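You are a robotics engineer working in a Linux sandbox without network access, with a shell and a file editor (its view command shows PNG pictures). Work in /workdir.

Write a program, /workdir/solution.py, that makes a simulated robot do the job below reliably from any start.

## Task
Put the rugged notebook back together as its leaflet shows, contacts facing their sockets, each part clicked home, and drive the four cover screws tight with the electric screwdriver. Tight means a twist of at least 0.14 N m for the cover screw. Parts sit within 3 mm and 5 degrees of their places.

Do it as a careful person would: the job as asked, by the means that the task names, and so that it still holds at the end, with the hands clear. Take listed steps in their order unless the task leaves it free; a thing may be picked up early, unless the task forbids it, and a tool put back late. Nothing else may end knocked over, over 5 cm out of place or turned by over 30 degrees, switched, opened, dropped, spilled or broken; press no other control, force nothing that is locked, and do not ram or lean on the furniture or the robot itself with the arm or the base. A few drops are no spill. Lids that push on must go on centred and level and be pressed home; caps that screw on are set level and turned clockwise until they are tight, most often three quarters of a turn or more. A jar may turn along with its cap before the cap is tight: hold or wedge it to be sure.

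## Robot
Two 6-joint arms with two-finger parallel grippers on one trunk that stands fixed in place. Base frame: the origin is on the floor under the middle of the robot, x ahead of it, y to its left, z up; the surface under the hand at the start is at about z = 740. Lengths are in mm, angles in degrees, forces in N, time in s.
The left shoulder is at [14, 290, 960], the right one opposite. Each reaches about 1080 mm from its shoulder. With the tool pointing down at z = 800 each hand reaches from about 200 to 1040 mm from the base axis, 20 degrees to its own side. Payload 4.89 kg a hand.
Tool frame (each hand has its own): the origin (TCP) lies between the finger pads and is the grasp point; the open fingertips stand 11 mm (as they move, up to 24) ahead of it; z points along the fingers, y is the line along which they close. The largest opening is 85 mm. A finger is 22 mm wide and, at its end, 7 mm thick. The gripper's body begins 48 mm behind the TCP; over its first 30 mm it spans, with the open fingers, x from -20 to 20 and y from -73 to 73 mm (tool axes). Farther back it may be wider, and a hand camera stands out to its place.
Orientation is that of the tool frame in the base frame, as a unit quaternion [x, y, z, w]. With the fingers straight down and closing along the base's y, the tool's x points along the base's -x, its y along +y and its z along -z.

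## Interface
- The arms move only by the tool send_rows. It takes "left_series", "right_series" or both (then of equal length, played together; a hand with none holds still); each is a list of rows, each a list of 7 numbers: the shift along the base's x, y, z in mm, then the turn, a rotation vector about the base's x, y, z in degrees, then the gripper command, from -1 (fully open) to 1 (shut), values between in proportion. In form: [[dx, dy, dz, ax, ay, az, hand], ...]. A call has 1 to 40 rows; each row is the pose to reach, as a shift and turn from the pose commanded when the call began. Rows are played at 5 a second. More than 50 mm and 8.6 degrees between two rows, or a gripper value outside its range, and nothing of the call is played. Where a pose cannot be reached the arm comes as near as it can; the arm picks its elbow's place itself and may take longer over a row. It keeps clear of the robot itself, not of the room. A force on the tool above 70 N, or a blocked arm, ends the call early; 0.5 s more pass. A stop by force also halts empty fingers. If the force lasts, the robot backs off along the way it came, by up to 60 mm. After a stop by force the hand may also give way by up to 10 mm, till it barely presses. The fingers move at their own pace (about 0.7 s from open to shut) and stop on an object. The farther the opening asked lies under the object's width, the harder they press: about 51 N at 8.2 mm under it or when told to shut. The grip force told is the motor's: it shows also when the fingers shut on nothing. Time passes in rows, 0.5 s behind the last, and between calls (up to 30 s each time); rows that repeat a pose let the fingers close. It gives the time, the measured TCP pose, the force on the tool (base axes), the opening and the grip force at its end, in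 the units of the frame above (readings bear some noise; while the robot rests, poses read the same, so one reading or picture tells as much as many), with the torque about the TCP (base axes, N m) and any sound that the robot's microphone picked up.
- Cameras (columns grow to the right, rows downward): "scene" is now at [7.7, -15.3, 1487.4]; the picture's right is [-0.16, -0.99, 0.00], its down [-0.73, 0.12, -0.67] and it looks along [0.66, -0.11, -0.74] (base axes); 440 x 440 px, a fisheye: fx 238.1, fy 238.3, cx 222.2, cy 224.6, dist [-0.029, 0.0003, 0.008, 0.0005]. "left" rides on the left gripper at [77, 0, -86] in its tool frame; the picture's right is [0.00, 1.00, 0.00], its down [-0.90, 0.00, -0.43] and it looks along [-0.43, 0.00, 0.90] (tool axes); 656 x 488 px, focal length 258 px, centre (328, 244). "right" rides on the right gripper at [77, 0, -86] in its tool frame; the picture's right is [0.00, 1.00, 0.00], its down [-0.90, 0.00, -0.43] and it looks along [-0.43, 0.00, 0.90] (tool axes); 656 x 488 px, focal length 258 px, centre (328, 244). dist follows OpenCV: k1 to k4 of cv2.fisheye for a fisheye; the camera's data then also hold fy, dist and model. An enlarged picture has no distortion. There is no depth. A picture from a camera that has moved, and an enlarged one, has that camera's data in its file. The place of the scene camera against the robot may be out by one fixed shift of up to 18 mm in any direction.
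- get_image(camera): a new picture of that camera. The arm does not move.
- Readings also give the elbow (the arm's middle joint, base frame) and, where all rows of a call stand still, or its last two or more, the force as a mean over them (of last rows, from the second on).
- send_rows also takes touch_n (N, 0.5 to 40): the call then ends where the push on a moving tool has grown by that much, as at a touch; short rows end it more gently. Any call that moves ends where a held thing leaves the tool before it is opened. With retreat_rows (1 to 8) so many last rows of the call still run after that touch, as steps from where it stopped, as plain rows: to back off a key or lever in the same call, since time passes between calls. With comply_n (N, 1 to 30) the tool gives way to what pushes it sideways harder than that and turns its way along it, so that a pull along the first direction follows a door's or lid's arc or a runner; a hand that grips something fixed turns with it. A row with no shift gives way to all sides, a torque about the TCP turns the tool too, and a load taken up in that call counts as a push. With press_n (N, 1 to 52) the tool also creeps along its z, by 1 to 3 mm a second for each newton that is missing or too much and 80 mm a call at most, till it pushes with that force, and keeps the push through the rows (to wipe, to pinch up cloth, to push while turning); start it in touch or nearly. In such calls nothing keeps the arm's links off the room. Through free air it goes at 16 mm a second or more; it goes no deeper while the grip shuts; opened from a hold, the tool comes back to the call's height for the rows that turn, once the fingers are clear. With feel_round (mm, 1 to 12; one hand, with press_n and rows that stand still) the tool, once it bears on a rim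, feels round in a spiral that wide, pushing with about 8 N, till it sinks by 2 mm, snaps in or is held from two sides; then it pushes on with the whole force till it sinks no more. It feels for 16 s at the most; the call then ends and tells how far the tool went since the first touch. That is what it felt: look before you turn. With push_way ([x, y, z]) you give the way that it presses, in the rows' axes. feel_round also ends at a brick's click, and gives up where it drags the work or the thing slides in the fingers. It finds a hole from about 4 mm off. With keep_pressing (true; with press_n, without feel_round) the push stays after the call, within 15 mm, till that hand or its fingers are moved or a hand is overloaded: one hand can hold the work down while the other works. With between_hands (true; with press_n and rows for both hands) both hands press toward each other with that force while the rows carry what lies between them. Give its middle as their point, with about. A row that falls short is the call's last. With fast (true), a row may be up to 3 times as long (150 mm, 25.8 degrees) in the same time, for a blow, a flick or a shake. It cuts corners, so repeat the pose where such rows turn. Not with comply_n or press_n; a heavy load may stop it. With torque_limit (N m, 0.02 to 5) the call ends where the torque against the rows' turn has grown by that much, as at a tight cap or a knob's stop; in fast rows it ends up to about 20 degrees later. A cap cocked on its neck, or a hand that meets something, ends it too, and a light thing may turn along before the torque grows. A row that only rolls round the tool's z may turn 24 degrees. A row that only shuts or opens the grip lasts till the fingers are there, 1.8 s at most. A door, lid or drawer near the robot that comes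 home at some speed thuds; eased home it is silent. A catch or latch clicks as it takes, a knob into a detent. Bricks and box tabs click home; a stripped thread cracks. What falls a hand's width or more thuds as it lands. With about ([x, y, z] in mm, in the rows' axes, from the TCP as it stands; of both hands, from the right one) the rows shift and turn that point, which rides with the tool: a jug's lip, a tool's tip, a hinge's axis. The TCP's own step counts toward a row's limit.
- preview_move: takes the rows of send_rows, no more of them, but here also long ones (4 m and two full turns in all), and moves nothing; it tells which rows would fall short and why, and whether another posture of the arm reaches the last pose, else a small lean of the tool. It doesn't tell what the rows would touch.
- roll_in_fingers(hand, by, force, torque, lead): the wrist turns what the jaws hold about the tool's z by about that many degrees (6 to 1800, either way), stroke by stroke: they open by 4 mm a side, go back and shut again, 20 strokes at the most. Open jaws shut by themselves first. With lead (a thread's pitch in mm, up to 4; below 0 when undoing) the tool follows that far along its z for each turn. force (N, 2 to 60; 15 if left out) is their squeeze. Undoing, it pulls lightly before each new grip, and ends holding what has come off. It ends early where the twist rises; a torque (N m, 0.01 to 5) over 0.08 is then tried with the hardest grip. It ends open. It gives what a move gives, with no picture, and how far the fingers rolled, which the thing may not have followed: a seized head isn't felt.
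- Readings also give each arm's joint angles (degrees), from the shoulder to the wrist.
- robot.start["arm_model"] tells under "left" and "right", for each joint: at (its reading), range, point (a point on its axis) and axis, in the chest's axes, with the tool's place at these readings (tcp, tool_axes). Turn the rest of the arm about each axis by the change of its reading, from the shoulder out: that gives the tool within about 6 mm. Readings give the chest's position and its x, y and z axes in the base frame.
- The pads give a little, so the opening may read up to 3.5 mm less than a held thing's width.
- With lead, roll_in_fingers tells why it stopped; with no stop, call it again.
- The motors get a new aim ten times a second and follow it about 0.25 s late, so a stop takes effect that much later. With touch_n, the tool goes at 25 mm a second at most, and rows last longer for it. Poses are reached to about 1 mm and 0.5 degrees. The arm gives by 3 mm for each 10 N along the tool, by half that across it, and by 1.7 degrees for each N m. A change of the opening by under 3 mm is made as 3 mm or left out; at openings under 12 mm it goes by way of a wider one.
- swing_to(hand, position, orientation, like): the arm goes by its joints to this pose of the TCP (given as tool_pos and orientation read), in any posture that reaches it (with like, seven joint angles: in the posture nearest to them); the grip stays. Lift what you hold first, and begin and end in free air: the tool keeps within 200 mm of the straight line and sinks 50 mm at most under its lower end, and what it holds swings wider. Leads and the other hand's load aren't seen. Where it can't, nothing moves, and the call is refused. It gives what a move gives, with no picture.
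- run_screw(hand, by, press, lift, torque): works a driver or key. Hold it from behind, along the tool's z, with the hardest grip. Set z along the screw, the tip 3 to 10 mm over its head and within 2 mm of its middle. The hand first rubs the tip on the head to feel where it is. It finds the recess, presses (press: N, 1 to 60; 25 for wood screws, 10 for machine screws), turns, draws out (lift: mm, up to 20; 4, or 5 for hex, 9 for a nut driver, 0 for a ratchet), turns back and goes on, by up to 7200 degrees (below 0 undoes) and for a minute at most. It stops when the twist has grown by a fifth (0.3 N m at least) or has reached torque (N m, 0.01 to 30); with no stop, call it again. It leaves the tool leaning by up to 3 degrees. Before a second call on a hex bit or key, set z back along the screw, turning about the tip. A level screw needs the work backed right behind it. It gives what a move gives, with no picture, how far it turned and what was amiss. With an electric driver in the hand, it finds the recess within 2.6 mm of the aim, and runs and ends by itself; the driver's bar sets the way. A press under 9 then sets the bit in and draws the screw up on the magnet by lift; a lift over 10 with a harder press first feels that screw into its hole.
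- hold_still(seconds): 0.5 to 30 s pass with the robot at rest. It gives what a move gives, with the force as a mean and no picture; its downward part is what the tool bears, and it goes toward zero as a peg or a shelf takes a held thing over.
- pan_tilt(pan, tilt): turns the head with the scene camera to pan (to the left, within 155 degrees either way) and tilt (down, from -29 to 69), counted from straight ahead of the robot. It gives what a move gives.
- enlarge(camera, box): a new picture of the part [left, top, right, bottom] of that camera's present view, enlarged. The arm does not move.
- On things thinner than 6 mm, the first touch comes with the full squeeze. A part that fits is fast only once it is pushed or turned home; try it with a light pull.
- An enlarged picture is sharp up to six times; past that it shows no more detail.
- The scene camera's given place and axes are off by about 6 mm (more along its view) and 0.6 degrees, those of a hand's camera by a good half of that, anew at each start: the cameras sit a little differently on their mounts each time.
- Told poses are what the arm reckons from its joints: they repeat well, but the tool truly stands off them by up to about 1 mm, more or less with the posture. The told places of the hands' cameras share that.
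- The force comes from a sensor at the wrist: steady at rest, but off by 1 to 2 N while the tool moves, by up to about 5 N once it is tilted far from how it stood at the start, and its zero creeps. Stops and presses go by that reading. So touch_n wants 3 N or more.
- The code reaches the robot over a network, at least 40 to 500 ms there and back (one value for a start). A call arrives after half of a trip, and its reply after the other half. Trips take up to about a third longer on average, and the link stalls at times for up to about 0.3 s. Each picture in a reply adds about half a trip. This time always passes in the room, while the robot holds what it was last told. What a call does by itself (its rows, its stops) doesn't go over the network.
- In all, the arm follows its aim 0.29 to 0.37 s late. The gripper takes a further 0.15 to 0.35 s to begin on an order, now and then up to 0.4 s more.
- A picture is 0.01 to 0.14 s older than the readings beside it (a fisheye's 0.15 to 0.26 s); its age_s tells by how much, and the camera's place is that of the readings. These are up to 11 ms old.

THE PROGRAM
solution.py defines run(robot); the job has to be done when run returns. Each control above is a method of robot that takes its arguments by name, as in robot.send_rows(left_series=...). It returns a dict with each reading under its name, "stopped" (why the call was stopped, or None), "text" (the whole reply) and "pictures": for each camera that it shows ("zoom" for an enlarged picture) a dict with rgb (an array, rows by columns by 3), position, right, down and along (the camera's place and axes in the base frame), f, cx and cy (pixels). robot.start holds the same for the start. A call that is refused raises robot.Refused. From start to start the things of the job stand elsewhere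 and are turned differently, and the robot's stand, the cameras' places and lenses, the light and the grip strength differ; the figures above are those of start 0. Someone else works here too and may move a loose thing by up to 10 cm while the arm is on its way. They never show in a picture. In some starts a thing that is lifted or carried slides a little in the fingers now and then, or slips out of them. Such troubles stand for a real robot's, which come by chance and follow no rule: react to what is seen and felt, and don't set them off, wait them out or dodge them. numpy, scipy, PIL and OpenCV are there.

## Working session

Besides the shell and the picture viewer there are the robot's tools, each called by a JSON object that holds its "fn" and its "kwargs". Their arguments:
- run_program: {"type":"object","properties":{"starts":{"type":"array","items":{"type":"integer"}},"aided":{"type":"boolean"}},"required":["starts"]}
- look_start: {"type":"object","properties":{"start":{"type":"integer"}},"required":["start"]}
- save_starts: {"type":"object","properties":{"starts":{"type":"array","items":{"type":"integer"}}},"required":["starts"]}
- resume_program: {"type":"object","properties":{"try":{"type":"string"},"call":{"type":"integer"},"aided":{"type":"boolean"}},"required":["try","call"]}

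Start 0 reads:
t: 0.0
left_tool_pos: [590.6, 91.6, 1016.4]
left_orientation: [0.0, 1.0, -0.002, 0.0]
left_wrist_force: [0.0, 0.0, 0.0]
left_torque: [0.0, 0.0, 0.0]
left_width: 85.2
left_grip_force: 0.0
left_joint angles: [19.3, 18.0, 0.0, 87.6, 105.7, 89.8, 19.2]
left_elbow: [182.0, 370.0, 1363.9]
right_tool_pos: [554.1, -399.8, 987.6]
right_orientation: [-0.001, 1.0, 0.0, -0.001]
right_wrist_force: [0.0, 0.0, 0.0]
right_torque: [0.0, 0.0, 0.0]
right_width: 85.2
right_grip_force: 0.0
right_joint angles: [-13.4, 2.2, 0.0, 111.0, 113.1, 90.1, -13.4]
right_elbow: [77.9, -417.2, 1384.9]
chest position: [0.0, 0.0, 960.0]
chest axes: [[1.0, 0.0, 0.0], [0.0, 1.0, 0.0], [0.0, 0.0, 1.0]]
head pan, tilt: [-9.3, 47.8]
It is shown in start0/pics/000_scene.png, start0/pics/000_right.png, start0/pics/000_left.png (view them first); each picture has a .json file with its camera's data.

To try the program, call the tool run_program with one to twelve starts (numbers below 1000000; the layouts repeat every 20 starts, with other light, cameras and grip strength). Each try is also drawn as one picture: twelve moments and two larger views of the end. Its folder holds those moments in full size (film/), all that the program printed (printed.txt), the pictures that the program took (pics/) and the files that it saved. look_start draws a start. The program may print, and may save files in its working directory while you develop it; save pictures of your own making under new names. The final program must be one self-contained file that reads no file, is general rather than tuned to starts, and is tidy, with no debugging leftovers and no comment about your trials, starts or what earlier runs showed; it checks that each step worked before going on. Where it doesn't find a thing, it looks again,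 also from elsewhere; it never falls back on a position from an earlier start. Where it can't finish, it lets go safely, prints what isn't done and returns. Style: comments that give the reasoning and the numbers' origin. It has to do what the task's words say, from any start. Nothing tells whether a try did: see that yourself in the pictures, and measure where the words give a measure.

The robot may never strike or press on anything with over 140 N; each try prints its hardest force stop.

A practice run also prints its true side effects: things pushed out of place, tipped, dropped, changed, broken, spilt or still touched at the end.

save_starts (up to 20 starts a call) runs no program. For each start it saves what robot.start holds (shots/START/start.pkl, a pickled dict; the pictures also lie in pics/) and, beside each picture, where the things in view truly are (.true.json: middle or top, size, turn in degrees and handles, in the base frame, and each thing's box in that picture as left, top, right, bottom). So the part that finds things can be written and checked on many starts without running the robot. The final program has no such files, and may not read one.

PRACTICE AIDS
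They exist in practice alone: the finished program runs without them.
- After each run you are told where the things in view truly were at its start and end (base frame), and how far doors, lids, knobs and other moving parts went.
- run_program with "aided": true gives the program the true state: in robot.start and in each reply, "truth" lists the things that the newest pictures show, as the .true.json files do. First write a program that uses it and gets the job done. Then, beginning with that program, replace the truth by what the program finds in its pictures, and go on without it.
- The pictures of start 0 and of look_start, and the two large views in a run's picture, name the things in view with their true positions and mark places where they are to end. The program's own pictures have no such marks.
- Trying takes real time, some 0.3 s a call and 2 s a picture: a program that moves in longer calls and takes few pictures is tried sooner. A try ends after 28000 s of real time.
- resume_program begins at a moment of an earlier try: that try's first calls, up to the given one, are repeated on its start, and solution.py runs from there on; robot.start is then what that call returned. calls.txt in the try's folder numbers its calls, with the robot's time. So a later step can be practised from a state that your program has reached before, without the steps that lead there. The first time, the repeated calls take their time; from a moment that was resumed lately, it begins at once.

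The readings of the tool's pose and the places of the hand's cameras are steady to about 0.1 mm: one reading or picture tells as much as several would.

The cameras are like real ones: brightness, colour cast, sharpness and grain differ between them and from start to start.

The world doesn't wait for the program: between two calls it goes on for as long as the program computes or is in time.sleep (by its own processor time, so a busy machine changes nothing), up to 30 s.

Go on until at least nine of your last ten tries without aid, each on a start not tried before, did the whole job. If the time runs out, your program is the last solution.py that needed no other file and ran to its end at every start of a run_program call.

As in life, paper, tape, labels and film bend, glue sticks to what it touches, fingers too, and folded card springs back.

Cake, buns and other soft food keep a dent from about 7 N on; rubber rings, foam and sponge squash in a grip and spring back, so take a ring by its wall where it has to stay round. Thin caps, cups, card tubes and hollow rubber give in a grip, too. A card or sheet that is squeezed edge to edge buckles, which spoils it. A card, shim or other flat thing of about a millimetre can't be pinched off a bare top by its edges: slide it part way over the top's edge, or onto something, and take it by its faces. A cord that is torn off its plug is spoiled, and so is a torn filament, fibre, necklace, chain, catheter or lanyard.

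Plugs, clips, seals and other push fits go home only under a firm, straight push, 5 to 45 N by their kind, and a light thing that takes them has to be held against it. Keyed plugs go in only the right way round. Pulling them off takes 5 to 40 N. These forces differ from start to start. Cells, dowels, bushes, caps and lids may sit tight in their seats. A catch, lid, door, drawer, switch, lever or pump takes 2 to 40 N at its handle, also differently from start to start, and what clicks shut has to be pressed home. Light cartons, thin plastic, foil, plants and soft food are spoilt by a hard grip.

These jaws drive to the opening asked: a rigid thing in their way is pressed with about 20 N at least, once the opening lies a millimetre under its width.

```bash
cd /workdir; ls -laR . | head -50; cat start0/pics/*.json; nproc; free -g; python3 -c "import cv2, numpy, scipy; print(cv2.__version__, numpy.__version__, scipy.__version__)"
```

```text
.:
total 16
drwxr-xr-x  4 agent agent 4096 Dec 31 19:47 .
drwxr-xr-x 22 root  root  4096 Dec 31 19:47 ..
drwxr-xr-x  2 agent agent 4096 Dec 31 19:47 pics
drwxr-xr-x  3 agent agent 4096 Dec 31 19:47 start0

./pics:
total 8
drwxr-xr-x 2 agent agent 4096 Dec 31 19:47 .
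drwxr-xr-x 4 agent agent 4096 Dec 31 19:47 ..

./start0:
total 12
drwxr-xr-x 3 agent agent 4096 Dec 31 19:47 .
drwxr-xr-x 4 agent agent 4096 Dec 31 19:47 ..
drwxr-xr-x 2 agent agent 4096 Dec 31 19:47 pics

./start0/pics:
total 1128
drwxr-xr-x 2 agent agent   4096 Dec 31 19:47 .
drwxr-xr-x 3 agent agent   4096 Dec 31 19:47 ..
-rw-r--r-- 1 agent agent    193 Jan  1  1970 000_left.json
-rw-r--r-- 1 agent agent 439245 Jan  1  1970 000_left.png
-rw-r--r-- 1 agent agent    195 Jan  1  1970 000_right.json
-rw-r--r-- 1 agent agent 395846 Jan  1  1970 000_right.png
-rw-r--r-- 1 agent agent    268 Jan  1  1970 000_scene.json
-rw-r--r-- 1 agent agent 293209 Jan  1  1970 000_scene.png
{"position": [513.5, 91.4, 1102.4], "right": [0.0004, 1.0, -0.0036], "down": [0.9029, 0.0011, 0.4299], "along": [0.4299, -0.0034, -0.9029], "f": 258.1, "cx": 328.0, "cy": 244.0, "age_s": 0.024}{"position": [476.8, -400.0, 1075.1], "right": [-0.0017, 1.0, -0.0007], "down": [0.9037, 0.0017, 0.4281], "along": [0.4281, 0.0001, -0.9037], "f": 258.1, "cx": 328.0, "cy": 244.0, "age_s": 0.027}{"position": [7.7, -15.3, 1487.4], "right": [-0.1611, -0.9869, 0.0], "down": [-0.7314, 0.1194, -0.6715], "along": [0.6627, -0.1082, -0.741], "f": 238.1, "cx": 222.2, "cy": 224.6, "fy": 238.3, "dist": [-0.029, 0.0003, 0.008, 0.0005], "model": "fisheye", "age_s": 0.238}2
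               total        used        free      shared  buff/cache   available
Mem:               3           0           3           0           0           3
Swap:              0           0           0
4.12.0 2.3.5 1.16.1
```

View /workdir/start0/pics/000_scene.png

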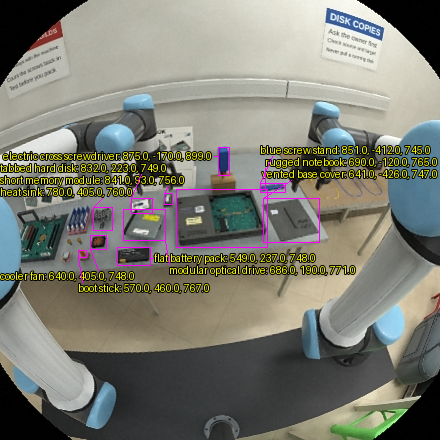

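View /workdir/start0/pics/000_right.png

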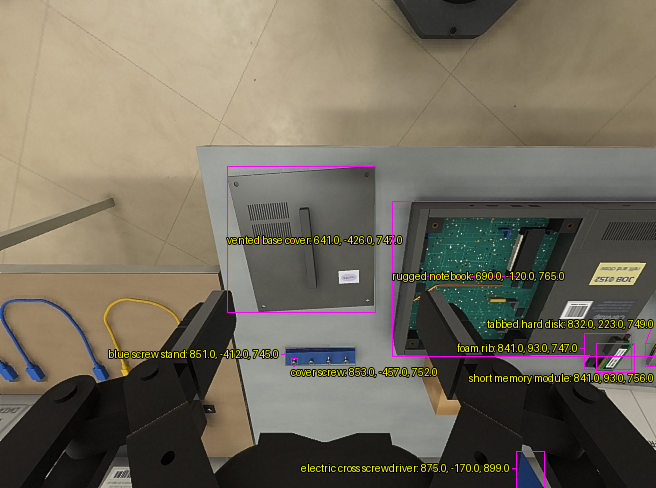

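View /workdir/start0/pics/000_left.png

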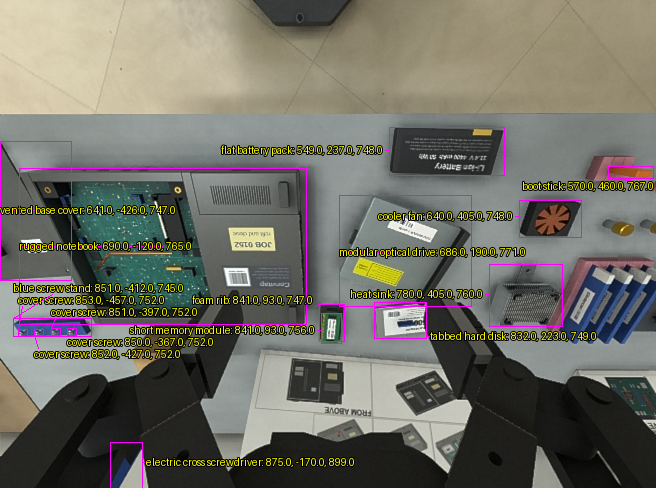

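{"fn": "save_starts", "kwargs": {"starts": [0,1,2,3,4,5,6,7,8,9,10,11,12,13,14,15,16,17,18,19]}}

```text
shots/0: start.pkl, pics/000_scene.true.json, pics/000_right.true.json, pics/000_left.true.json
shots/1: start.pkl, pics/000_scene.true.json, pics/000_right.true.json, pics/000_left.true.json
shots/2: start.pkl, pics/000_scene.true.json, pics/000_right.true.json, pics/000_left.true.json
shots/3: start.pkl, pics/000_scene.true.json, pics/000_right.true.json, pics/000_left.true.json
shots/4: start.pkl, pics/000_scene.true.json, pics/000_right.true.json, pics/000_left.true.json
shots/5: start.pkl, pics/000_scene.true.json, pics/000_right.true.json, pics/000_left.true.json
shots/6: start.pkl, pics/000_scene.true.json, pics/000_right.true.json, pics/000_left.true.json
shots/7: start.pkl, pics/000_scene.true.json, pics/000_right.true.json, pics/000_left.true.json
shots/8: start.pkl, pics/000_scene.true.json, pics/000_right.true.json, pics/000_left.true.json
shots/9: start.pkl, pics/000_scene.true.json, pics/000_right.true.json, pics/000_left.true.json
shots/10: start.pkl, pics/000_scene.true.json, pics/000_right.true.json, pics/000_left.true.json
shots/11: start.pkl, pics/000_scene.true.json, pics/000_right.true.json, pics/000_left.true.json
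shots/12: start.pkl, pics/000_scene.true.json, pics/000_right.true.json, pics/000_left.true.json
shots/13: start.pkl, pics/000_scene.true.json, pics/000_right.true.json, pics/000_left.true.json
shots/14: start.pkl, pics/000_scene.true.json, pics/000_right.true.json, pics/000_left.true.json
shots/15: start.pkl, pics/000_scene.true.json, pics/000_right.true.json, pics/000_left.true.json
shots/16: start.pkl, pics/000_scene.true.json, pics/000_right.true.json, pics/000_left.true.json
shots/17: start.pkl, pics/000_scene.true.json, pics/000_right.true.json, pics/000_left.true.json
shots/18: start.pkl, pics/000_scene.true.json, pics/000_right.true.json, pics/000_left.true.json
shots/19: start.pkl, pics/000_scene.true.json, pics/000_right.true.json, pics/000_left.true.json
```

{"fn": "look_start", "kwargs": {"start": 1}}

```text
t: 0.0
left_tool_pos: [620.9, 228.0, 1001.6]
left_orientation: [0.0, 1.0, 0.0, 0.001]
left_wrist_force: [0.0, 0.0, 0.0]
left_torque: [0.0, 0.0, 0.0]
left_width: 85.1
left_grip_force: 0.2
left_joint angles: [5.8, 14.5, 0.0, 94.5, 109.1, 90.0, 5.8]
left_elbow: [164.9, 402.0, 1370.9]
right_tool_pos: [648.4, -323.3, 994.5]
right_orientation: [0.0, 1.0, 0.0, 0.0]
right_wrist_force: [0.0, 0.0, 0.0]
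right_torque: [0.0, 0.0, 0.0]
right_width: 85.1
right_grip_force: 0.1
right_joint angles: [-3.6, 15.4, 0.0, 94.5, 109.9, 90.0, -3.6]
right_elbow: [173.0, -419.8, 1370.1]
chest position: [0.2, 0.1, 959.8]
chest axes: [[1.0, -0.0002, 0.0], [0.0002, 1.0, 0.0], [0.0, 0.0, 1.0]]
head pan, tilt: [-1.9, 58.8]
pictures: runs/002_start1/pics/000_scene.png, runs/002_start1/pics/000_right.png, runs/002_start1/pics/000_left.png
```

```bash
cd /workdir; ls shots/0 shots/0/pics; cat shots/0/pics/000_scene.true.json; echo; cat shots/0/pics/000_left.true.json; echo; python3 -c "
import pickle
s=pickle.load(open('shots/0/start.pkl','rb'))
for k,v in s.items():
    if k=='pictures':
        for c,p in v.items(): print(c,{a:(b if a!='rgb' else b.shape) for a,b in p.items()})
    else: print(k,':',repr(v))
"
```

```text
shots/0:
pics
start.pkl

shots/0/pics:
000_left.json
000_left.png
000_left.true.json
000_right.json
000_right.png
000_right.true.json
000_scene.json
000_scene.png
000_scene.true.json
{"time_s": 0.0, "things": [{"name": "short memory module", "centre": [841.0, 93.0, 756.0], "size": [30.0, 68.0, 4.0], "yaw": -94.0, "tilt": 0, "foot_top_z": [754.0, 758.0], "box": [164, 193, 172, 204]}, {"name": "tabbed hard disk", "centre": [832.0, 223.0, 749.0], "size": [100.0, 70.0, 19.0], "yaw": -82.0, "tilt": 0, "foot_top_z": [740.0, 759.0], "box": [131, 198, 152, 213]}, {"name": "flat battery pack", "centre": [549.0, 237.0, 748.0], "size": [130.0, 54.0, 17.0], "yaw": -91.0, "tilt": 0, "foot_top_z": [740.0, 757.0], "box": [117, 247, 150, 265]}, {"name": "modular optical drive", "centre": [686.0, 190.0, 771.0], "size": [130.0, 23.0, 146.0], "yaw": 160.0, "tilt": 90, "foot_top_z": [759.0, 782.0], "box": [123, 209, 165, 240]}, {"name": "vented base cover", "centre": [641.0, -426.0, 747.0], "size":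 [186.0, 216.0, 14.0], "yaw": -86.0, "tilt": 0, "foot_top_z": [740.0, 754.0], "box": [263, 198, 319, 242]}, {"name": "cover screw", "centre": [850.0, -367.0, 752.0], "size": [9.0, 9.0, 16.0], "yaw": -88.0, "tilt": 0, "foot_top_z": [744.0, 760.0]}, {"name": "cover screw", "centre": [851.0, -397.0, 752.0], "size": [9.0, 9.0, 16.0], "yaw": -88.0, "tilt": 0, "foot_top_z": [744.0, 760.0]}, {"name": "cover screw", "centre": [852.0, -427.0, 752.0], "size": [9.0, 9.0, 16.0], "yaw": -88.0, "tilt": 0, "foot_top_z": [744.0, 760.0]}, {"name": "cover screw", "centre": [853.0, -457.0, 752.0], "size": [9.0, 9.0, 16.0], "yaw": -88.0, "tilt": 0, "foot_top_z": [744.0, 760.0]}, {"name": "rugged notebook", "centre": [690.0, -120.0, 765.0], "size": [340.0, 240.0, 50.0], "yaw": -90.0, "tilt": 0, "foot_top_z": [740.0, 790.0], "box": [176, 189, 267, 247]}, {"name": "foam rib", "centre": [841.0, 93.0, 747.0], "size": [40.0, 80.0, 14.0], "yaw": -94.0, "tilt": 0, "foot_top_z": [740.0, 754.0]}, {"name": "blue screw stand", "centre": [851.0, -412.0, 745.0], "size": [122.0, 30.0, 10.0], "yaw": -88.0, "tilt": 0, "foot_top_z": [740.0, 750.0], "box": [260, 183, 285, 192]}, {"name": "electric cross screwdriver", "centre": [875.0, -170.0, 899.0], "size": [42.0, 42.0, 134.0], "yaw": -88.0, "tilt": 0, "foot_top_z": [832.0, 966.0], "box": [218, 147, 229, 175]}, {"name": "cooler fan", "centre": [640.0, 405.0, 748.0], "size": [60.0, 50.0, 16.0], "yaw": -90.0, "tilt": 0, "foot_top_z": [740.0, 756.0], "box": [90, 235, 106, 249]}, {"name": "boot stick", "centre": [570.0, 460.0, 767.0], "size": [18.0, 9.0, 45.0], "yaw": -90.0, "tilt": 0, "foot_top_z": [745.0, 790.0], "box": [78, 250, 86, 257]}, {"name": "heat sink", "centre": [780.0, 405.0, 760.0], "size": [80.0, 124.0, 41.0], "yaw": -90.0, "tilt": 0, "foot_top_z":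 [740.0, 781.0], "box": [93, 207, 112, 230]}]}
{"time_s": 0.0, "things": [{"name": "short memory module", "centre": [841.0, 93.0, 756.0], "size": [30.0, 68.0, 4.0], "yaw": -94.0, "tilt": 0, "foot_top_z": [754.0, 758.0], "box": [321, 313, 341, 343]}, {"name": "tabbed hard disk", "centre": [832.0, 223.0, 749.0], "size": [100.0, 70.0, 19.0], "yaw": -82.0, "tilt": 0, "foot_top_z": [740.0, 759.0], "box": [374, 302, 426, 338]}, {"name": "flat battery pack", "centre": [549.0, 237.0, 748.0], "size": [130.0, 54.0, 17.0], "yaw": -91.0, "tilt": 0, "foot_top_z": [740.0, 757.0], "box": [389, 127, 504, 175]}, {"name": "modular optical drive", "centre": [686.0, 190.0, 771.0], "size": [130.0, 23.0, 146.0], "yaw": 160.0, "tilt": 90, "foot_top_z": [759.0, 782.0], "box": [339, 195, 471, 306]}, {"name": "vented base cover", "centre": [641.0, -426.0, 747.0], "size": [186.0, 216.0, 14.0], "yaw": -86.0, "tilt": 0, "foot_top_z": [740.0, 754.0], "box": [0, 141, 71, 280]}, {"name": "cover screw", "centre": [850.0, -367.0, 752.0], "size": [9.0, 9.0, 16.0], "yaw": -88.0, "tilt": 0, "foot_top_z": [744.0, 760.0], "box": [67, 328, 76, 335]}, {"name": "cover screw", "centre": [851.0, -397.0, 752.0], "size": [9.0, 9.0, 16.0], "yaw": -88.0, "tilt": 0, "foot_top_z": [744.0, 760.0], "box": [51, 328, 60, 335]}, {"name": "cover screw", "centre": [852.0, -427.0, 752.0], "size": [9.0, 9.0, 16.0], "yaw": -88.0, "tilt": 0, "foot_top_z": [744.0, 760.0], "box": [34, 329, 43, 335]}, {"name": "cover screw", "centre": [853.0, -457.0, 752.0], "size": [9.0, 9.0, 16.0], "yaw": -88.0, "tilt": 0, "foot_top_z": [744.0, 760.0], "box": [18, 329, 27, 336]}, {"name": "rugged notebook", "centre": [690.0, -120.0, 765.0], "size": [340.0, 240.0, 50.0], "yaw": -90.0, "tilt": 0, "foot_top_z": [740.0, 790.0], "box": [19, 168, 306, 324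]}, {"name": "foam rib", "centre": [841.0, 93.0, 747.0], "size": [40.0, 80.0, 14.0], "yaw": -94.0, "tilt": 0, "foot_top_z": [740.0, 754.0], "box": [319, 304, 344, 341]}, {"name": "blue screw stand", "centre": [851.0, -412.0, 745.0], "size": [122.0, 30.0, 10.0], "yaw": -88.0, "tilt": 0, "foot_top_z": [740.0, 750.0], "box": [13, 318, 91, 336]}, {"name": "electric cross screwdriver", "centre": [875.0, -170.0, 899.0], "size": [42.0, 42.0, 134.0], "yaw": -88.0, "tilt": 0, "foot_top_z": [832.0, 966.0], "box": [110, 442, 142, 488]}, {"name": "cooler fan", "centre": [640.0, 405.0, 748.0], "size": [60.0, 50.0, 16.0], "yaw": -90.0, "tilt": 0, "foot_top_z": [740.0, 756.0], "box": [519, 200, 581, 237]}, {"name": "boot stick", "centre": [570.0, 460.0, 767.0], "size": [18.0, 9.0, 45.0], "yaw": -90.0, "tilt": 0, "foot_top_z": [745.0, 790.0], "box": [608, 166, 653, 178]}, {"name": "heat sink", "centre": [780.0, 405.0, 760.0], "size": [80.0, 124.0, 41.0], "yaw": -90.0, "tilt": 0, "foot_top_z": [740.0, 781.0], "box": [489, 264, 562, 326]}]}
stopped : None
text : 't: 0.0\nleft_tool_pos: [590.6, 91.6, 1016.4]\nleft_orientation: [0.0, 1.0, -0.002, 0.0]\nleft_wrist_force: [0.0, 0.0, 0.0]\nleft_torque: [0.0, 0.0, 0.0]\nleft_width: 85.2\nleft_grip_force: 0.0\nleft_joint angles: [19.3, 18.0, 0.0, 87.6, 105.7, 89.8, 19.2]\nleft_elbow: [182.0, 370.0, 1363.9]\nright_tool_pos: [554.1, -399.8, 987.6]\nright_orientation: [-0.001, 1.0, 0.0, -0.001]\nright_wrist_force: [0.0, 0.0, 0.0]\nright_torque: [0.0, 0.0, 0.0]\nright_width: 85.2\nright_grip_force: 0.0\nright_joint angles: [-13.4, 2.2, 0.0, 111.0, 113.1, 90.1, -13.4]\nright_elbow: [77.9, -417.2, 1384.9]\nchest position: [0.0, 0.0, 960.0]\nchest axes: [[1.0, 0.0, 0.0], [0.0, 1.0, 0.0], [0.0, 0.0, 1.0]]\nhead pan, tilt: [-9.3, 47.8]'
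t : 0.0
left_tool_pos : [590.6, 91.6, 1016.4]
left_orientation : [0.0, 1.0, -0.002, 0.0]
left_wrist_force : [0.0, 0.0, 0.0]
left_torque : [0.0, 0.0, 0.0]
left_width : 85.2
left_grip_force : 0.0
left_joint angles : [19.3, 18.0, 0.0, 87.6, 105.7, 89.8, 19.2]
left_elbow : [182.0, 370.0, 1363.9]
right_tool_pos : [554.1, -399.8, 987.6]
right_orientation : [-0.001, 1.0, 0.0, -0.001]
right_wrist_force : [0.0, 0.0, 0.0]
right_torque : [0.0, 0.0, 0.0]
right_width : 85.2
right_grip_force : 0.0
right_joint angles : [-13.4, 2.2, 0.0, 111.0, 113.1, 90.1, -13.4]
right_elbow : [77.9, -417.2, 1384.9]
chest position : [0.0, 0.0, 960.0]
chest axes : [[1.0, 0.0, 0.0], [0.0, 1.0, 0.0], [0.0, 0.0, 1.0]]
head pan, tilt : [-9.3, 47.8]
scene {'position': array([   7.7,  -15.3, 1487.4]), 'right': array([-0.1611, -0.9869,  0.    ]), 'down': array([-0.7314,  0.1194, -0.6715]), 'along': array([ 0.6627, -0.1082, -0.741 ]), 'f': 238.1, 'cx': 222.2, 'cy': 224.6, 'fy': 238.3, 'dist': array([-0.029 ,  0.0003,  0.008 ,  0.0005]), 'model': 'fisheye', 'age_s': 0.238, 'rgb': (440, 440, 3)}
right {'position': array([ 476.8, -400. , 1075.1]), 'right': array([-1.7e-03,  1.0e+00, -7.0e-04]), 'down': array([0.9037, 0.0017, 0.4281]), 'along': array([ 4.281e-01,  1.000e-04, -9.037e-01]), 'f': 258.1, 'cx': 328.0, 'cy': 244.0, 'age_s': 0.027, 'rgb': (488, 656, 3)}
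left {'position': array([ 513.5,   91.4, 1102.4]), 'right': array([ 4.0e-04,  1.0e+00, -3.6e-03]), 'down': array([0.9029, 0.0011, 0.4299]), 'along': array([ 0.4299, -0.0034, -0.9029]), 'f': 258.1, 'cx': 328.0, 'cy': 244.0, 'age_s': 0.024, 'rgb': (488, 656, 3)}
arm_model : {'left': {'at': [19.29, 18.02, 0.0, 87.64, 105.72, 89.82, 19.24], 'range': [[-170.0, 170.0], [-95.0, 112.0], [0.0, 0.0], [2.0, 164.0], [-66.0, 273.0], [-170.0, 170.0], [-175.0, 175.0]], 'point': [[60.0, 420.0, 0.0], [14.4, 289.7, 0.0], [14.4, 289.7, 0.0], [181.8, 370.0, 404.1], [538.1, 245.3, 298.3], [496.1, 125.4, 298.3], [590.5, 92.1, 198.5]], 'axis': [[0.0, 0.0, -1.0], [0.3303, 0.9439, 0.0], [0.0, 0.0, 0.0], [0.3303, 0.9439, 0.0], [-0.3303, -0.9439, 0.0], [0.9439, -0.3303, 0.0011], [0.0, 0.0033, 1.0]], 'slides': [False, False, False, False, False, False, False], 'tcp': [590.5, 91.6, 56.4], 'tool_axes': [[-1.0, 0.0007, 0.0], [0.0007, 1.0, -0.0033], [0.0, -0.0033, -1.0]]}, 'right': {'at': [-13.37, 2.21, 0.0, 111.02, 113.14, 90.06, -13.44], 'range': [[-170.0, 170.0], [-95.0, 112.0], [0.0, 0.0], [2.0, 164.0], [-66.0, 273.0], [-170.0, 170.0], [-175.0, 175.0]], 'point': [[60.0, -420.0, 0.0], [91.9, -285.7, 0.0], [91.9, -285.7, 0.0], [77.6, -417.0, 424.7], [428.0, -500.3, 270.0], [457.4, -376.7, 270.0], [554.5, -399.9, 169.9]], 'axis': [[0.0, 0.0, 1.0], [0.2313, 0.9729, 0.0], [0.0, 0.0, 0.0], [0.2313, 0.9729, 0.0], [-0.2313, -0.9729, 0.0], [-0.9729, 0.2313, 0.0017], [-0.0018, -0.0006, -1.0]], 'slides': [False, False, False, False, False, False, False], 'tcp': [554.3, -400.0, 27.8], 'tool_axes': [[-1.0, -0.0012, 0.0018], [-0.0012, 1.0, -0.0006], [-0.0018, -0.0006, -1.0]]}}
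```

View /workdir/runs/002_start1/pics/000_left.png

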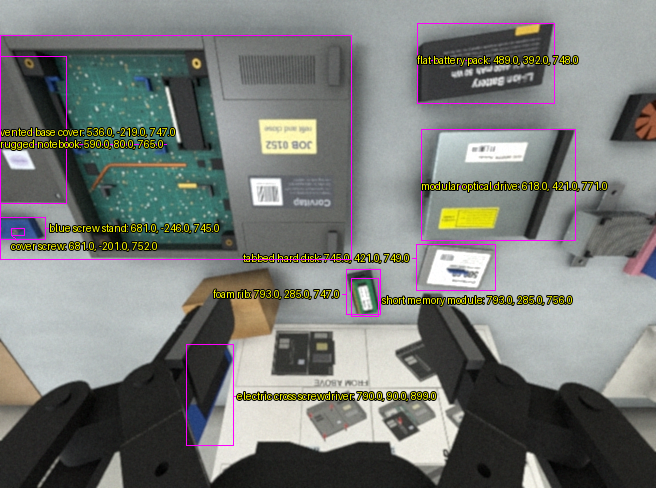

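View /workdir/runs/002_start1/pics/000_scene.png

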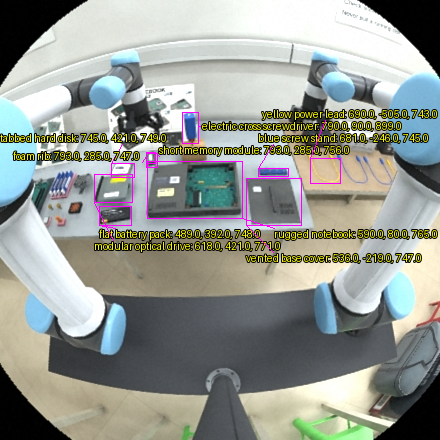

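```bash
cd /workdir; cat > /tmp/tab.py <<'E'
import json,pickle
names={}
for s in range(20):
    T={}
    for c in ('scene','left','right'):
        for t in json.load(open(f'shots/{s}/pics/000_{c}.true.json'))['things']:
            T[(t['name'],tuple(t['centre']))]=t
    st=pickle.load(open(f'shots/{s}/start.pkl','rb'))
    print('==',s,st['left_tool_pos'],st['right_tool_pos'],st['head pan, tilt'],st['chest position'],[ (st['pictures'][c]['rgb'].shape,st['pictures'][c]['f']) for c in ('scene','left','right')])
    for k,t in sorted(T.items()):
        if t['name'] in('cooler fan','boot stick','heat sink') : continue
        print('   ',t['name'],t['centre'],t['size'],t['yaw'],t['tilt'],t['foot_top_z'],{a:b for a,b in t.items() if a not in('name','centre','size','yaw','tilt','foot_top_z','box')} or '')
E
python3 /tmp/tab.py | grep -v 'cover screw'
```

```text
== 0 [590.6, 91.6, 1016.4] [554.1, -399.8, 987.6] [-9.3, 47.8] [0.0, 0.0, 960.0] [((440, 440, 3), 238.1), ((488, 656, 3), 258.1), ((488, 656, 3), 258.1)]
    blue screw stand [851.0, -412.0, 745.0] [122.0, 30.0, 10.0] -88.0 0 [740.0, 750.0] 
    electric cross screwdriver [875.0, -170.0, 899.0] [42.0, 42.0, 134.0] -88.0 0 [832.0, 966.0] 
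    flat battery pack [549.0, 237.0, 748.0] [130.0, 54.0, 17.0] -91.0 0 [740.0, 757.0] 
    foam rib [841.0, 93.0, 747.0] [40.0, 80.0, 14.0] -94.0 0 [740.0, 754.0] 
    modular optical drive [686.0, 190.0, 771.0] [130.0, 23.0, 146.0] 160.0 90 [759.0, 782.0] 
    rugged notebook [690.0, -120.0, 765.0] [340.0, 240.0, 50.0] -90.0 0 [740.0, 790.0] 
    short memory module [841.0, 93.0, 756.0] [30.0, 68.0, 4.0] -94.0 0 [754.0, 758.0] 
    tabbed hard disk [832.0, 223.0, 749.0] [100.0, 70.0, 19.0] -82.0 0 [740.0, 759.0] 
    vented base cover [641.0, -426.0, 747.0] [186.0, 216.0, 14.0] -86.0 0 [740.0, 754.0] 
== 1 [620.9, 228.0, 1001.6] [648.4, -323.3, 994.5] [-1.9, 58.8] [0.2, 0.1, 959.8] [((440, 440, 3), 238.1), ((488, 656, 3), 258.1), ((488, 656, 3), 258.1)]
    blue screw stand [681.0, -246.0, 745.0] [122.0, 30.0, 10.0] -90.0 0 [740.0, 750.0] 
    electric cross screwdriver [790.0, 90.0, 899.0] [42.0, 42.0, 134.0] -79.0 0 [832.0, 966.0] Traceback (most recent call last):
  File "/tmp/tab.py", line 12, in <module>
    print('   ',t['name'],t['centre'],t['size'],t['yaw'],t['tilt'],t['foot_top_z'],{a:b for a,b in t.items() if a not in('name','centre','size','yaw','tilt','foot_top_z','box')} or '')
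                                      ~^^^^^^^^
KeyError: 'size'
```

```bash
cd /workdir; cat > /tmp/tab.py <<'E'
import json,pickle
names={}
for s in range(20):
    T={}
    for c in ('scene','left','right'):
        for t in json.load(open(f'shots/{s}/pics/000_{c}.true.json'))['things']:
            T[(t['name'],tuple(t.get('centre',t.get('top',[]))))]=t
    st=pickle.load(open(f'shots/{s}/start.pkl','rb'))
    print('==',s,st['left_tool_pos'],st['right_tool_pos'],st['head pan, tilt'],st['chest position'],[ (st['pictures'][c]['f']) for c in ('scene','left','right')])
    for k,t in sorted(T.items()):
        if t['name'] in('cooler fan','boot stick','heat sink','foam rib','cover screw') or 'lead' in t['name']: continue
        print('   ',t['name'][-12:],t.get('centre'),t.get('size') if s==0 or t.get('size')!=names.get(t['name']) else '',t.get('yaw'),t.get('tilt') or '',{a:b for a,b in t.items() if a not in('name','centre','size','yaw','tilt','foot_top_z','box')} or '')
        names[t['name']]=t.get('size')
E
python3 /tmp/tab.py
```

```text
== 0 [590.6, 91.6, 1016.4] [554.1, -399.8, 987.6] [-9.3, 47.8] [0.0, 0.0, 960.0] [238.1, 258.1, 258.1]
     screw stand [851.0, -412.0, 745.0] [122.0, 30.0, 10.0] -88.0  
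     screwdriver [875.0, -170.0, 899.0] [42.0, 42.0, 134.0] -88.0  
    battery pack [549.0, 237.0, 748.0] [130.0, 54.0, 17.0] -91.0  
    ptical drive [686.0, 190.0, 771.0] [130.0, 23.0, 146.0] 160.0 90 
    ged notebook [690.0, -120.0, 765.0] [340.0, 240.0, 50.0] -90.0  
    emory module [841.0, 93.0, 756.0] [30.0, 68.0, 4.0] -94.0  
    ed hard disk [832.0, 223.0, 749.0] [100.0, 70.0, 19.0] -82.0  
    d base cover [641.0, -426.0, 747.0] [186.0, 216.0, 14.0] -86.0  
== 1 [620.9, 228.0, 1001.6] [648.4, -323.3, 994.5] [-1.9, 58.8] [0.2, 0.1, 959.8] [238.1, 258.1, 258.1]
     screw stand [681.0, -246.0, 745.0]  -90.0  
     screwdriver [790.0, 90.0, 899.0]  -79.0  
    driver shaft [791.0, 90.0, 795.0]  None  {'moves': 'turns', 'axis': [-0.01, 0.0, 1.0], 'pivot': [792.0, 90.0, 746.0], 'now': 0.0, 'shut_open': [0.0, 360.0]}
    battery pack [489.0, 392.0, 748.0]  -83.0  
    ptical drive [618.0, 421.0, 771.0]  -179.0 90 
    ged notebook [590.0, 80.0, 765.0]  -90.0  
    emory module [793.0, 285.0, 756.0]  -75.0  
    ed hard disk [745.0, 421.0, 749.0]  -95.0  
    d base cover [536.0, -219.0, 747.0]  -91.0  
    w power plug [795.0, -445.0, 745.0] [11.0, 11.0, 50.0] -90.0 90 
== 2 [545.2, 130.9, 987.2] [554.7, -370.8, 1052.8] [-9.1, 49.2] [-0.1, 0.0, 960.1] [238.1, 258.1, 258.1]
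     screw stand [814.0, -402.0, 745.0]  -88.0  
     screwdriver [874.0, -126.0, 899.0]  -88.0  
    battery pack [588.0, 168.0, 748.0]  -86.0  
    foam block [705.0, 185.0, 749.0] [100.0, 100.0, 19.0] -90.0  
    ptical drive [705.0, 182.0, 771.0]  180.0 90 
    ged notebook [690.0, -120.0, 765.0]  -90.0  
    emory module [864.0, 134.0, 756.0]  -80.0  
    stick holder [570.0, 460.0, 747.0] [40.0, 30.0, 14.0] -90.0  
    ed hard disk [851.0, 291.0, 749.0]  -9.0  
    d base cover [664.0, -412.0, 747.0]  -91.0  
== 3 [550.6, 105.9, 1009.1] [556.3, -377.8, 1030.4] [-0.4, 41.7] [-0.3, -0.0, 960.2] [238.1, 258.1, 258.1]
     screw stand [690.0, -308.0, 745.0]  -124.0  
     screwdriver [682.0, -81.0, 899.0]  -94.0  
    driver shaft [682.0, -81.0, 795.0]  None  {'moves': 'turns', 'axis': [-0.01, 0.0, 1.0], 'pivot': [683.0, -81.0, 746.0], 'now': 0.0, 'shut_open': [0.0, 360.0]}
    battery pack [371.0, 268.0, 748.0]  63.0  
    ptical drive [505.0, 232.0, 771.0]  180.0 90 
    ged notebook [490.0, -70.0, 765.0]  -90.0  
    emory module [691.0, 83.0, 756.0]  -108.0  
    ed hard disk [667.0, 307.0, 749.0]  -165.0  
    tool block [683.0, -81.0, 775.0] [105.0, 70.0, 70.0] -94.0  
    d base cover [448.0, -401.0, 747.0]  -13.0  
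    s in; red: o [677.0, -81.0, 848.0]  None  {'moves': 'slides', 'axis': [-1.0, 0.06, -0.01], 'now': 5.0, 'shut_open': [-5.0, 5.0]}
== 4 [569.4, 258.8, 1039.9] [698.1, -300.0, 1040.4] [1.3, 44.5] [-0.2, -0.2, 960.1] [238.1, 258.1, 258.1]
     screw stand [873.0, -231.0, 745.0]  -99.0  
     screwdriver [884.0, -36.0, 899.0]  -70.0  
    driver shaft [884.0, -36.0, 795.0]  None  {'moves': 'turns', 'axis': [-0.01, 0.0, 1.0], 'pivot': [885.0, -36.0, 746.0], 'now': 0.0, 'shut_open': [0.0, 360.0]}
    battery pack [584.0, 313.0, 748.0]  -95.0  
    ptical drive [710.0, 252.0, 771.0]  178.0 90 
    ged notebook [690.0, -20.0, 765.0]  -90.0  
    emory module [848.0, 222.0, 756.0]  -73.0  
    ed hard disk [763.0, 394.0, 749.0]  -176.0  
    tool block [884.0, -36.0, 775.0]  -70.0  
    d base cover [653.0, -355.0, 747.0]  -25.0  
    s in; red: o [879.0, -38.0, 848.0]  None  {'moves': 'slides', 'axis': [-0.94, -0.35, -0.01], 'now': 5.0, 'shut_open': [-5.0, 5.0]}
== 5 [652.0, 319.7, 988.8] [630.4, -191.9, 1080.2] [-2.3, 57.5] [-0.1, 0.0, 960.2] [238.1, 258.1, 258.1]
     screwdriver [836.0, 46.0, 899.0]  -82.0  
    driver shaft [836.0, 46.0, 795.0]  None  {'moves': 'turns', 'axis': [-0.01, 0.0, 1.0], 'pivot': [837.0, 46.0, 746.0], 'now': 0.0, 'shut_open': [0.0, 360.0]}
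    battery pack [525.0, 382.0, 748.0]  -99.0  
    foam block [653.0, 372.0, 749.0]  -87.0  
    leaflet [982.0, 358.0, 873.0] [420.0, 193.0, 265.0] -92.0  
    ptical drive [653.0, 370.0, 771.0]  -177.0 90 
    ged notebook [640.0, 80.0, 765.0]  -90.0  
    emory module [799.0, 294.0, 756.0]  -104.0  
    ed hard disk [806.0, 483.0, 749.0]  -121.0  
    d base cover [564.0, -231.0, 747.0]  177.0  
    s in; red: o [831.0, 45.0, 848.0]  None  {'moves': 'slides', 'axis': [-0.99, -0.14, -0.01], 'now': 5.0, 'shut_open': [-5.0, 5.0]}
== 6 [710.1, 301.1, 987.7] [701.9, -319.1, 1003.1] [-19.2, 58.1] [0.1, -0.1, 960.0] [238.1, 258.1, 258.1]
     screw stand [811.0, -245.0, 745.0]  -84.0  
     screwdriver [838.0, -81.0, 899.0]  -117.0  
    driver shaft [839.0, -82.0, 795.0]  None  {'moves': 'turns', 'axis': [-0.01, 0.0, 1.0], 'pivot': [839.0, -82.0, 746.0], 'now': 0.0, 'shut_open': [0.0, 360.0]}
    battery pack [536.0, 352.0, 748.0]  -97.0  
    leaflet [993.0, 244.0, 873.0]  -92.0  
    ptical drive [655.0, 332.0, 771.0]  180.0 90 
    emory module [820.0, 262.0, 756.0]  -106.0  
    ed hard disk [794.0, 425.0, 749.0]  123.0  
    d base cover [616.0, -271.0, 747.0]  -179.0  
    s in; red: o [834.0, -79.0, 848.0]  None  {'moves': 'slides', 'axis': [-0.89, 0.46, -0.01], 'now': 5.0, 'shut_open': [-5.0, 5.0]}
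== 7 [680.8, 434.8, 992.2] [542.1, -142.1, 1002.1] [13.8, 63.4] [0.1, -0.1, 959.9] [238.1, 258.1, 258.1]
     screw stand [658.0, -140.0, 745.0]  -105.0  
     screwdriver [674.0, 103.0, 899.0]  -90.0  
    battery pack [381.0, 441.0, 748.0]  89.0  
    leaflet [834.0, 267.0, 873.0]  -91.0  
    ptical drive [498.0, 405.0, 771.0]  -173.0 90 
    ged notebook [490.0, 80.0, 765.0]  -90.0  
    emory module [673.0, 323.0, 756.0]  -70.0  
    ed hard disk [642.0, 462.0, 749.0]  -97.0  
    d base cover [442.0, -250.0, 747.0]  -12.0  
    s in; red: o [670.0, 103.0, 848.0]  None  {'moves': 'slides', 'axis': [-1.0, -0.01, -0.01], 'now': 5.0, 'shut_open': [-5.0, 5.0]}
== 8 [553.5, 87.6, 1004.1] [530.2, -302.9, 1015.0] [1.1, 49.4] [0.0, 0.1, 960.0] [238.1, 258.1, 258.1]
     screwdriver [782.0, -180.0, 899.0]  -78.0  
    driver shaft [783.0, -180.0, 795.0]  None  {'moves': 'turns', 'axis': [-0.01, 0.0, 1.0], 'pivot': [783.0, -180.0, 746.0], 'now': 0.0, 'shut_open': [0.0, 360.0]}
    battery pack [465.0, 313.0, 748.0]  88.0  
    foam block [600.0, 217.0, 749.0]  -78.0  
    ptical drive [601.0, 215.0, 771.0]  -168.0 90 
    ged notebook [590.0, -70.0, 765.0]  -90.0  
    emory module [775.0, 78.0, 756.0]  -89.0  
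    ed hard disk [761.0, 282.0, 749.0]  -17.0  
    tool block [783.0, -180.0, 775.0]  -78.0  
    d base cover [571.0, -367.0, 747.0]  -97.0  
    s in; red: o [778.0, -181.0, 848.0]  None  {'moves': 'slides', 'axis': [-0.98, -0.2, -0.01], 'now': 5.0, 'shut_open': [-5.0, 5.0]}
== 9 [542.5, 140.9, 1075.5] [561.2, -294.5, 1008.7] [0.3, 51.5] [0.1, -0.1, 960.0] [238.1, 258.1, 258.1]
     screw stand [669.0, -305.0, 745.0]  -72.0  
     screwdriver [681.0, -140.0, 899.0]  -60.0  
    driver shaft [681.0, -139.0, 795.0]  None  {'moves': 'turns', 'axis': [-0.01, 0.0, 1.0], 'pivot': [682.0, -139.0, 746.0], 'now': 0.0, 'shut_open': [0.0, 360.0]}
    battery pack [355.0, 248.0, 748.0]  77.0  
    ptical drive [507.0, 296.0, 771.0]  179.0 90 
    ged notebook [490.0, -20.0, 765.0]  -90.0  
    emory module [638.0, 264.0, 756.0]  -84.0  
    ed hard disk [655.0, 392.0, 749.0]  158.0  
    tool block [682.0, -139.0, 775.0]  -60.0  
    d base cover [461.0, -319.0, 747.0]  -80.0  
    s in; red: o [677.0, -142.0, 848.0]  None  {'moves': 'slides', 'axis': [-0.86, -0.5, -0.01], 'now': 5.0, 'shut_open': [-5.0, 5.0]}
== 10 [576.7, 279.0, 1027.1] [596.3, -215.6, 1058.7] [12.6, 56.7] [-0.0, 0.2, 960.0] [238.1, 258.1, 258.1]
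     screw stand [702.0, -173.0, 745.0]  -96.0  
     screwdriver [740.0, -23.0, 899.0]  -82.0  
    driver shaft [741.0, -23.0, 795.0]  None  {'moves': 'turns', 'axis': [-0.01, 0.0, 1.0], 'pivot': [741.0, -23.0, 746.0], 'now': 0.0, 'shut_open': [0.0, 360.0]}
    battery pack [419.0, 370.0, 748.0]  -93.0  
    foam block [553.0, 321.0, 749.0]  -105.0  
    ptical drive [552.0, 319.0, 771.0]  165.0 90 
    ged notebook [540.0, 30.0, 765.0]  -90.0  
    emory module [742.0, 193.0, 756.0]  -58.0  
    ed hard disk [714.0, 447.0, 749.0]  -176.0  
    d base cover [520.0, -297.0, 747.0]  -88.0  
    s in; red: o [735.0, -24.0, 848.0]  None  {'moves': 'slides', 'axis': [-0.99, -0.14, -0.01], 'now': 5.0, 'shut_open': [-5.0, 5.0]}
== 11 [556.1, 71.2, 1071.4] [670.0, -394.1, 1025.8] [-2.8, 50.8] [0.0, 0.0, 960.2] [238.1, 258.1, 258.1]
     screw stand [706.0, -253.0, 745.0]  -75.0  
     screwdriver [734.0, -78.0, 899.0]  -87.0  
    driver shaft [735.0, -78.0, 795.0]  None  {'moves': 'turns', 'axis': [-0.01, 0.0, 1.0], 'pivot': [735.0, -78.0, 746.0], 'now': 0.0, 'shut_open': [0.0, 360.0]}
    battery pack [430.0, 268.0, 748.0]  -82.0  
    ptical drive [555.0, 272.0, 771.0]  -175.0 90 
    ged notebook [540.0, -70.0, 765.0]  -90.0  
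    emory module [716.0, 63.0, 756.0]  -93.0  
    ed hard disk [682.0, 297.0, 749.0]  -85.0  
    d base cover [518.0, -396.0, 747.0]  -92.0  
    s in; red: o [729.0, -78.0, 848.0]  None  {'moves': 'slides', 'axis': [-1.0, -0.05, -0.01], 'now': 5.0, 'shut_open': [-5.0, 5.0]}
    w power plug [745.0, -595.0, 745.0]  -90.0 90 
== 12 [539.0, 152.7, 1026.1] [551.7, -244.2, 988.8] [-1.1, 43.9] [-0.1, -0.0, 960.1] [238.1, 258.1, 258.1]
     screwdriver [909.0, -97.0, 899.0]  -97.0  
    driver shaft [909.0, -97.0, 795.0]  None  {'moves': 'turns', 'axis': [-0.01, 0.0, 1.0], 'pivot': [910.0, -97.0, 746.0], 'now': 0.0, 'shut_open': [0.0, 360.0]}
    battery pack [587.0, 380.0, 748.0]  -93.0  
    foam block [703.0, 274.0, 749.0]  -86.0  
    ptical drive [704.0, 271.0, 771.0]  -176.0 90 
    ged notebook [690.0, -20.0, 765.0]  -90.0  
    emory module [832.0, 208.0, 756.0]  -97.0  
    ed hard disk [845.0, 306.0, 749.0]  -92.0  
    tool block [910.0, -97.0, 775.0]  -97.0  
    d base cover [655.0, -326.0, 747.0]  -82.0  
    s in; red: o [904.0, -97.0, 848.0]  None  {'moves': 'slides', 'axis': [-0.99, 0.13, -0.01], 'now': 5.0, 'shut_open': [-5.0, 5.0]}
== 13 [549.8, 111.1, 1037.5] [629.1, -368.7, 1041.1] [-0.6, 44.7] [-0.2, -0.1, 959.8] [238.1, 258.1, 258.1]
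     screw stand [749.0, -372.0, 745.0]  -87.0  
     screwdriver [799.0, -165.0, 899.0]  -72.0  
    driver shaft [800.0, -165.0, 795.0]  None  {'moves': 'turns', 'axis': [-0.01, 0.0, 1.0], 'pivot': [800.0, -165.0, 746.0], 'now': 0.0, 'shut_open': [0.0, 360.0]}
    battery pack [478.0, 222.0, 748.0]  -79.0  
    ptical drive [618.0, 229.0, 771.0]  -180.0 90 
    ged notebook [590.0, -70.0, 765.0]  -90.0  
    emory module [792.0, 99.0, 756.0]  -70.0  
    ed hard disk [784.0, 276.0, 749.0]  74.0  
    tool block [800.0, -165.0, 775.0]  -72.0  
    d base cover [542.0, -389.0, 747.0]  -86.0  
    s in; red: o [794.0, -167.0, 848.0]  None  {'moves': 'slides', 'axis': [-0.95, -0.3, -0.01], 'now': 5.0, 'shut_open': [-5.0, 5.0]}
== 14 [631.7, 223.7, 1083.2] [514.8, -220.7, 1074.7] [-4.8, 59.2] [0.2, -0.0, 960.0] [238.1, 258.1, 258.1]
     screwdriver [773.0, -14.0, 899.0]  -83.0  
    driver shaft [774.0, -14.0, 795.0]  None  {'moves': 'turns', 'axis': [-0.01, 0.0, 1.0], 'pivot': [774.0, -14.0, 746.0], 'now': 0.0, 'shut_open': [0.0, 360.0]}
    battery pack [488.0, 333.0, 748.0]  85.0  
    foam block [605.0, 385.0, 749.0]  -90.0  
    ptical drive [605.0, 382.0, 771.0]  180.0 90 
    ged notebook [590.0, 80.0, 765.0]  -90.0  
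    emory module [770.0, 257.0, 756.0]  -69.0  
    ed hard disk [780.0, 415.0, 749.0]  148.0  
    tool block [774.0, -14.0, 775.0]  -83.0  
    d base cover [556.0, -225.0, 747.0]  -93.0  
    s in; red: o [769.0, -15.0, 848.0]  None  {'moves': 'slides', 'axis': [-0.99, -0.12, -0.01], 'now': 5.0, 'shut_open': [-5.0, 5.0]}
== 15 [631.4, 180.7, 1085.3] [491.5, -269.9, 1095.1] [-4.3, 47.9] [0.0, 0.2, 959.9] [238.1, 258.1, 258.1]
     screwdriver [713.0, 7.0, 899.0]  -91.0  
    driver shaft [714.0, 7.0, 795.0]  None  {'moves': 'turns', 'axis': [-0.01, 0.0, 1.0], 'pivot': [715.0, 7.0, 746.0], 'now': 0.0, 'shut_open': [0.0, 360.0]}
    battery pack [444.0, 255.0, 748.0]  -92.0  
    foam block [555.0, 285.0, 749.0]  -90.0  
    leaflet [877.0, 167.0, 873.0]  -92.0  
    ptical drive [555.0, 282.0, 771.0]  180.0 90 
    emory module [698.0, 218.0, 756.0]  -96.0  
    ed hard disk [691.0, 352.0, 749.0]  -116.0  
    tool block [715.0, 7.0, 775.0]  -91.0  
    d base cover [505.0, -321.0, 747.0]  -94.0  
    s in; red: o [709.0, 7.0, 848.0]  None  {'moves': 'slides', 'axis': [-1.0, 0.01, -0.01], 'now': 5.0, 'shut_open': [-5.0, 5.0]}
== 16 [641.5, 269.3, 1077.4] [522.3, -202.3, 1022.3] [-7.8, 48.9] [-0.0, 0.0, 960.2] [238.1, 258.1, 258.1]
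     screw stand [820.0, -183.0, 745.0]  -81.0  
     screwdriver [852.0, -20.0, 899.0]  -71.0  
    battery pack [517.0, 369.0, 748.0]  76.0  
    foam block [652.0, 350.0, 749.0]  -98.0  
    leaflet [996.0, 342.0, 873.0]  -96.0  
    ptical drive [652.0, 347.0, 771.0]  172.0 90 
    ged notebook [640.0, 80.0, 765.0]  -90.0  
    emory module [820.0, 288.0, 756.0]  -84.0  
    ed hard disk [803.0, 445.0, 749.0]  39.0  
    d base cover [611.0, -254.0, 747.0]  -105.0  
    s in; red: o [847.0, -22.0, 848.0]  None  {'moves': 'slides', 'axis': [-0.94, -0.33, -0.01], 'now': 5.0, 'shut_open': [-5.0, 5.0]}
== 17 [596.8, 105.6, 1031.3] [505.7, -376.3, 1032.4] [-13.1, 52.7] [-0.2, -0.0, 960.0] [238.1, 258.1, 258.1]
     screw stand [705.0, -327.0, 745.0]  -77.0  
     screwdriver [798.0, -174.0, 899.0]  -79.0  
    driver shaft [799.0, -174.0, 795.0]  None  {'moves': 'turns', 'axis': [-0.01, 0.0, 1.0], 'pivot': [800.0, -174.0, 746.0], 'now': 0.0, 'shut_open': [0.0, 360.0]}
    battery pack [460.0, 241.0, 748.0]  -97.0  
    leaflet [963.0, 191.0, 873.0]  -91.0  
    ptical drive [616.0, 222.0, 771.0]  178.0 90 
    ged notebook [590.0, -70.0, 765.0]  -90.0  
    emory module [773.0, 136.0, 756.0]  -102.0  
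    ed hard disk [762.0, 331.0, 749.0]  -95.0  
    d base cover [541.0, -387.0, 747.0]  -88.0  
    s in; red: o [794.0, -175.0, 848.0]  None  {'moves': 'slides', 'axis': [-0.98, -0.19, -0.01], 'now': 5.0, 'shut_open': [-5.0, 5.0]}
== 18 [646.1, 172.8, 1050.2] [537.6, -445.5, 1079.7] [-10.8, 47.3] [-0.1, -0.1, 960.0] [238.1, 258.1, 258.1]
    battery pack [568.0, 158.0, 748.0]  -74.0  
    foam block [707.0, 152.0, 749.0]  -96.0  
    ptical drive [706.0, 149.0, 771.0]  174.0 90 
    ged notebook [690.0, -120.0, 765.0]  -90.0  
    emory module [887.0, 90.0, 756.0]  -97.0  
    stick holder [570.0, 460.0, 747.0]  -90.0  
    ed hard disk [863.0, -39.0, 749.0]  92.0  
    d base cover [689.0, -432.0, 747.0]  -177.0  
== 19 [540.3, 149.5, 1037.1] [538.8, -257.4, 1032.3] [-10.3, 49.0] [0.1, -0.1, 960.0] [238.1, 258.1, 258.1]
     screw stand [877.0, -296.0, 745.0]  -62.0  
     screwdriver [875.0, -161.0, 899.0]  -82.0  
    driver shaft [876.0, -161.0, 795.0]  None  {'moves': 'turns', 'axis': [-0.01, 0.0, 1.0], 'pivot': [876.0, -161.0, 746.0], 'now': 0.0, 'shut_open': [0.0, 360.0]}
    battery pack [532.0, 290.0, 748.0]  -88.0  
    foam block [650.0, 241.0, 749.0]  -96.0  
    ptical drive [650.0, 238.0, 771.0]  174.0 90 
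    ged notebook [640.0, -70.0, 765.0]  -90.0  
    emory module [782.0, 160.0, 756.0]  -82.0  
    ed hard disk [805.0, 258.0, 749.0]  -175.0  
    tool block [876.0, -161.0, 775.0]  -82.0  
    d base cover [586.0, -382.0, 747.0]  -101.0  
    s in; red: o [870.0, -162.0, 848.0]  None  {'moves': 'slides', 'axis': [-0.99, -0.14, -0.01], 'now': 5.0, 'shut_open': [-5.0, 5.0]}
```

```bash
cd /workdir; cat > solution.py <<'E'
import numpy as np, os, pickle
from scipy.spatial.transform import Rotation as Rot
def run(robot):
    print(os.getcwd(), os.listdir('.'), os.path.exists('/workdir/shots'))
    print([a for a in dir(robot) if not a.startswith('_')])
    st=robot.start
    print(st.keys())
    def go(hand,p,R,g=-1):
        nonlocal st
        p0=np.array(st[hand+'_tool_pos']);R0=Rot.from_quat(st[hand+'_orientation'])
        d=np.array(p)-p0; rv=(R*R0.inv()).as_rotvec(degrees=True)
        n=int(max(np.linalg.norm(d)/40,np.linalg.norm(rv)/7))+1
        rows=[list(d*k/n)+list(rv*k/n)+[g] for k in range(1,n+1)]
        st=robot.send_rows(**{hand+'_series':rows})
        print(st['text']); print(st.keys(), st['pictures'].keys())
    D=Rot.from_quat([0,1,0,0])
    go('left',[800,358,1080],Rot.from_euler('y',-30,degrees=True)*D)
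    r=robot.get_image(camera='left'); print(r['text'])
    r=robot.enlarge(camera='left',box=[100,50,556,390]);print(r['text'], {k:(v if k!='rgb' else v.shape) for k,v in r['pictures']['zoom'].items()})
    r=robot.enlarge(camera='scene',box=[100,100,300,300]);print(r['text'], {k:(v if k!='rgb' else v.shape) for k,v in r['pictures']['zoom'].items()})
E
```

```text
(no output)
```

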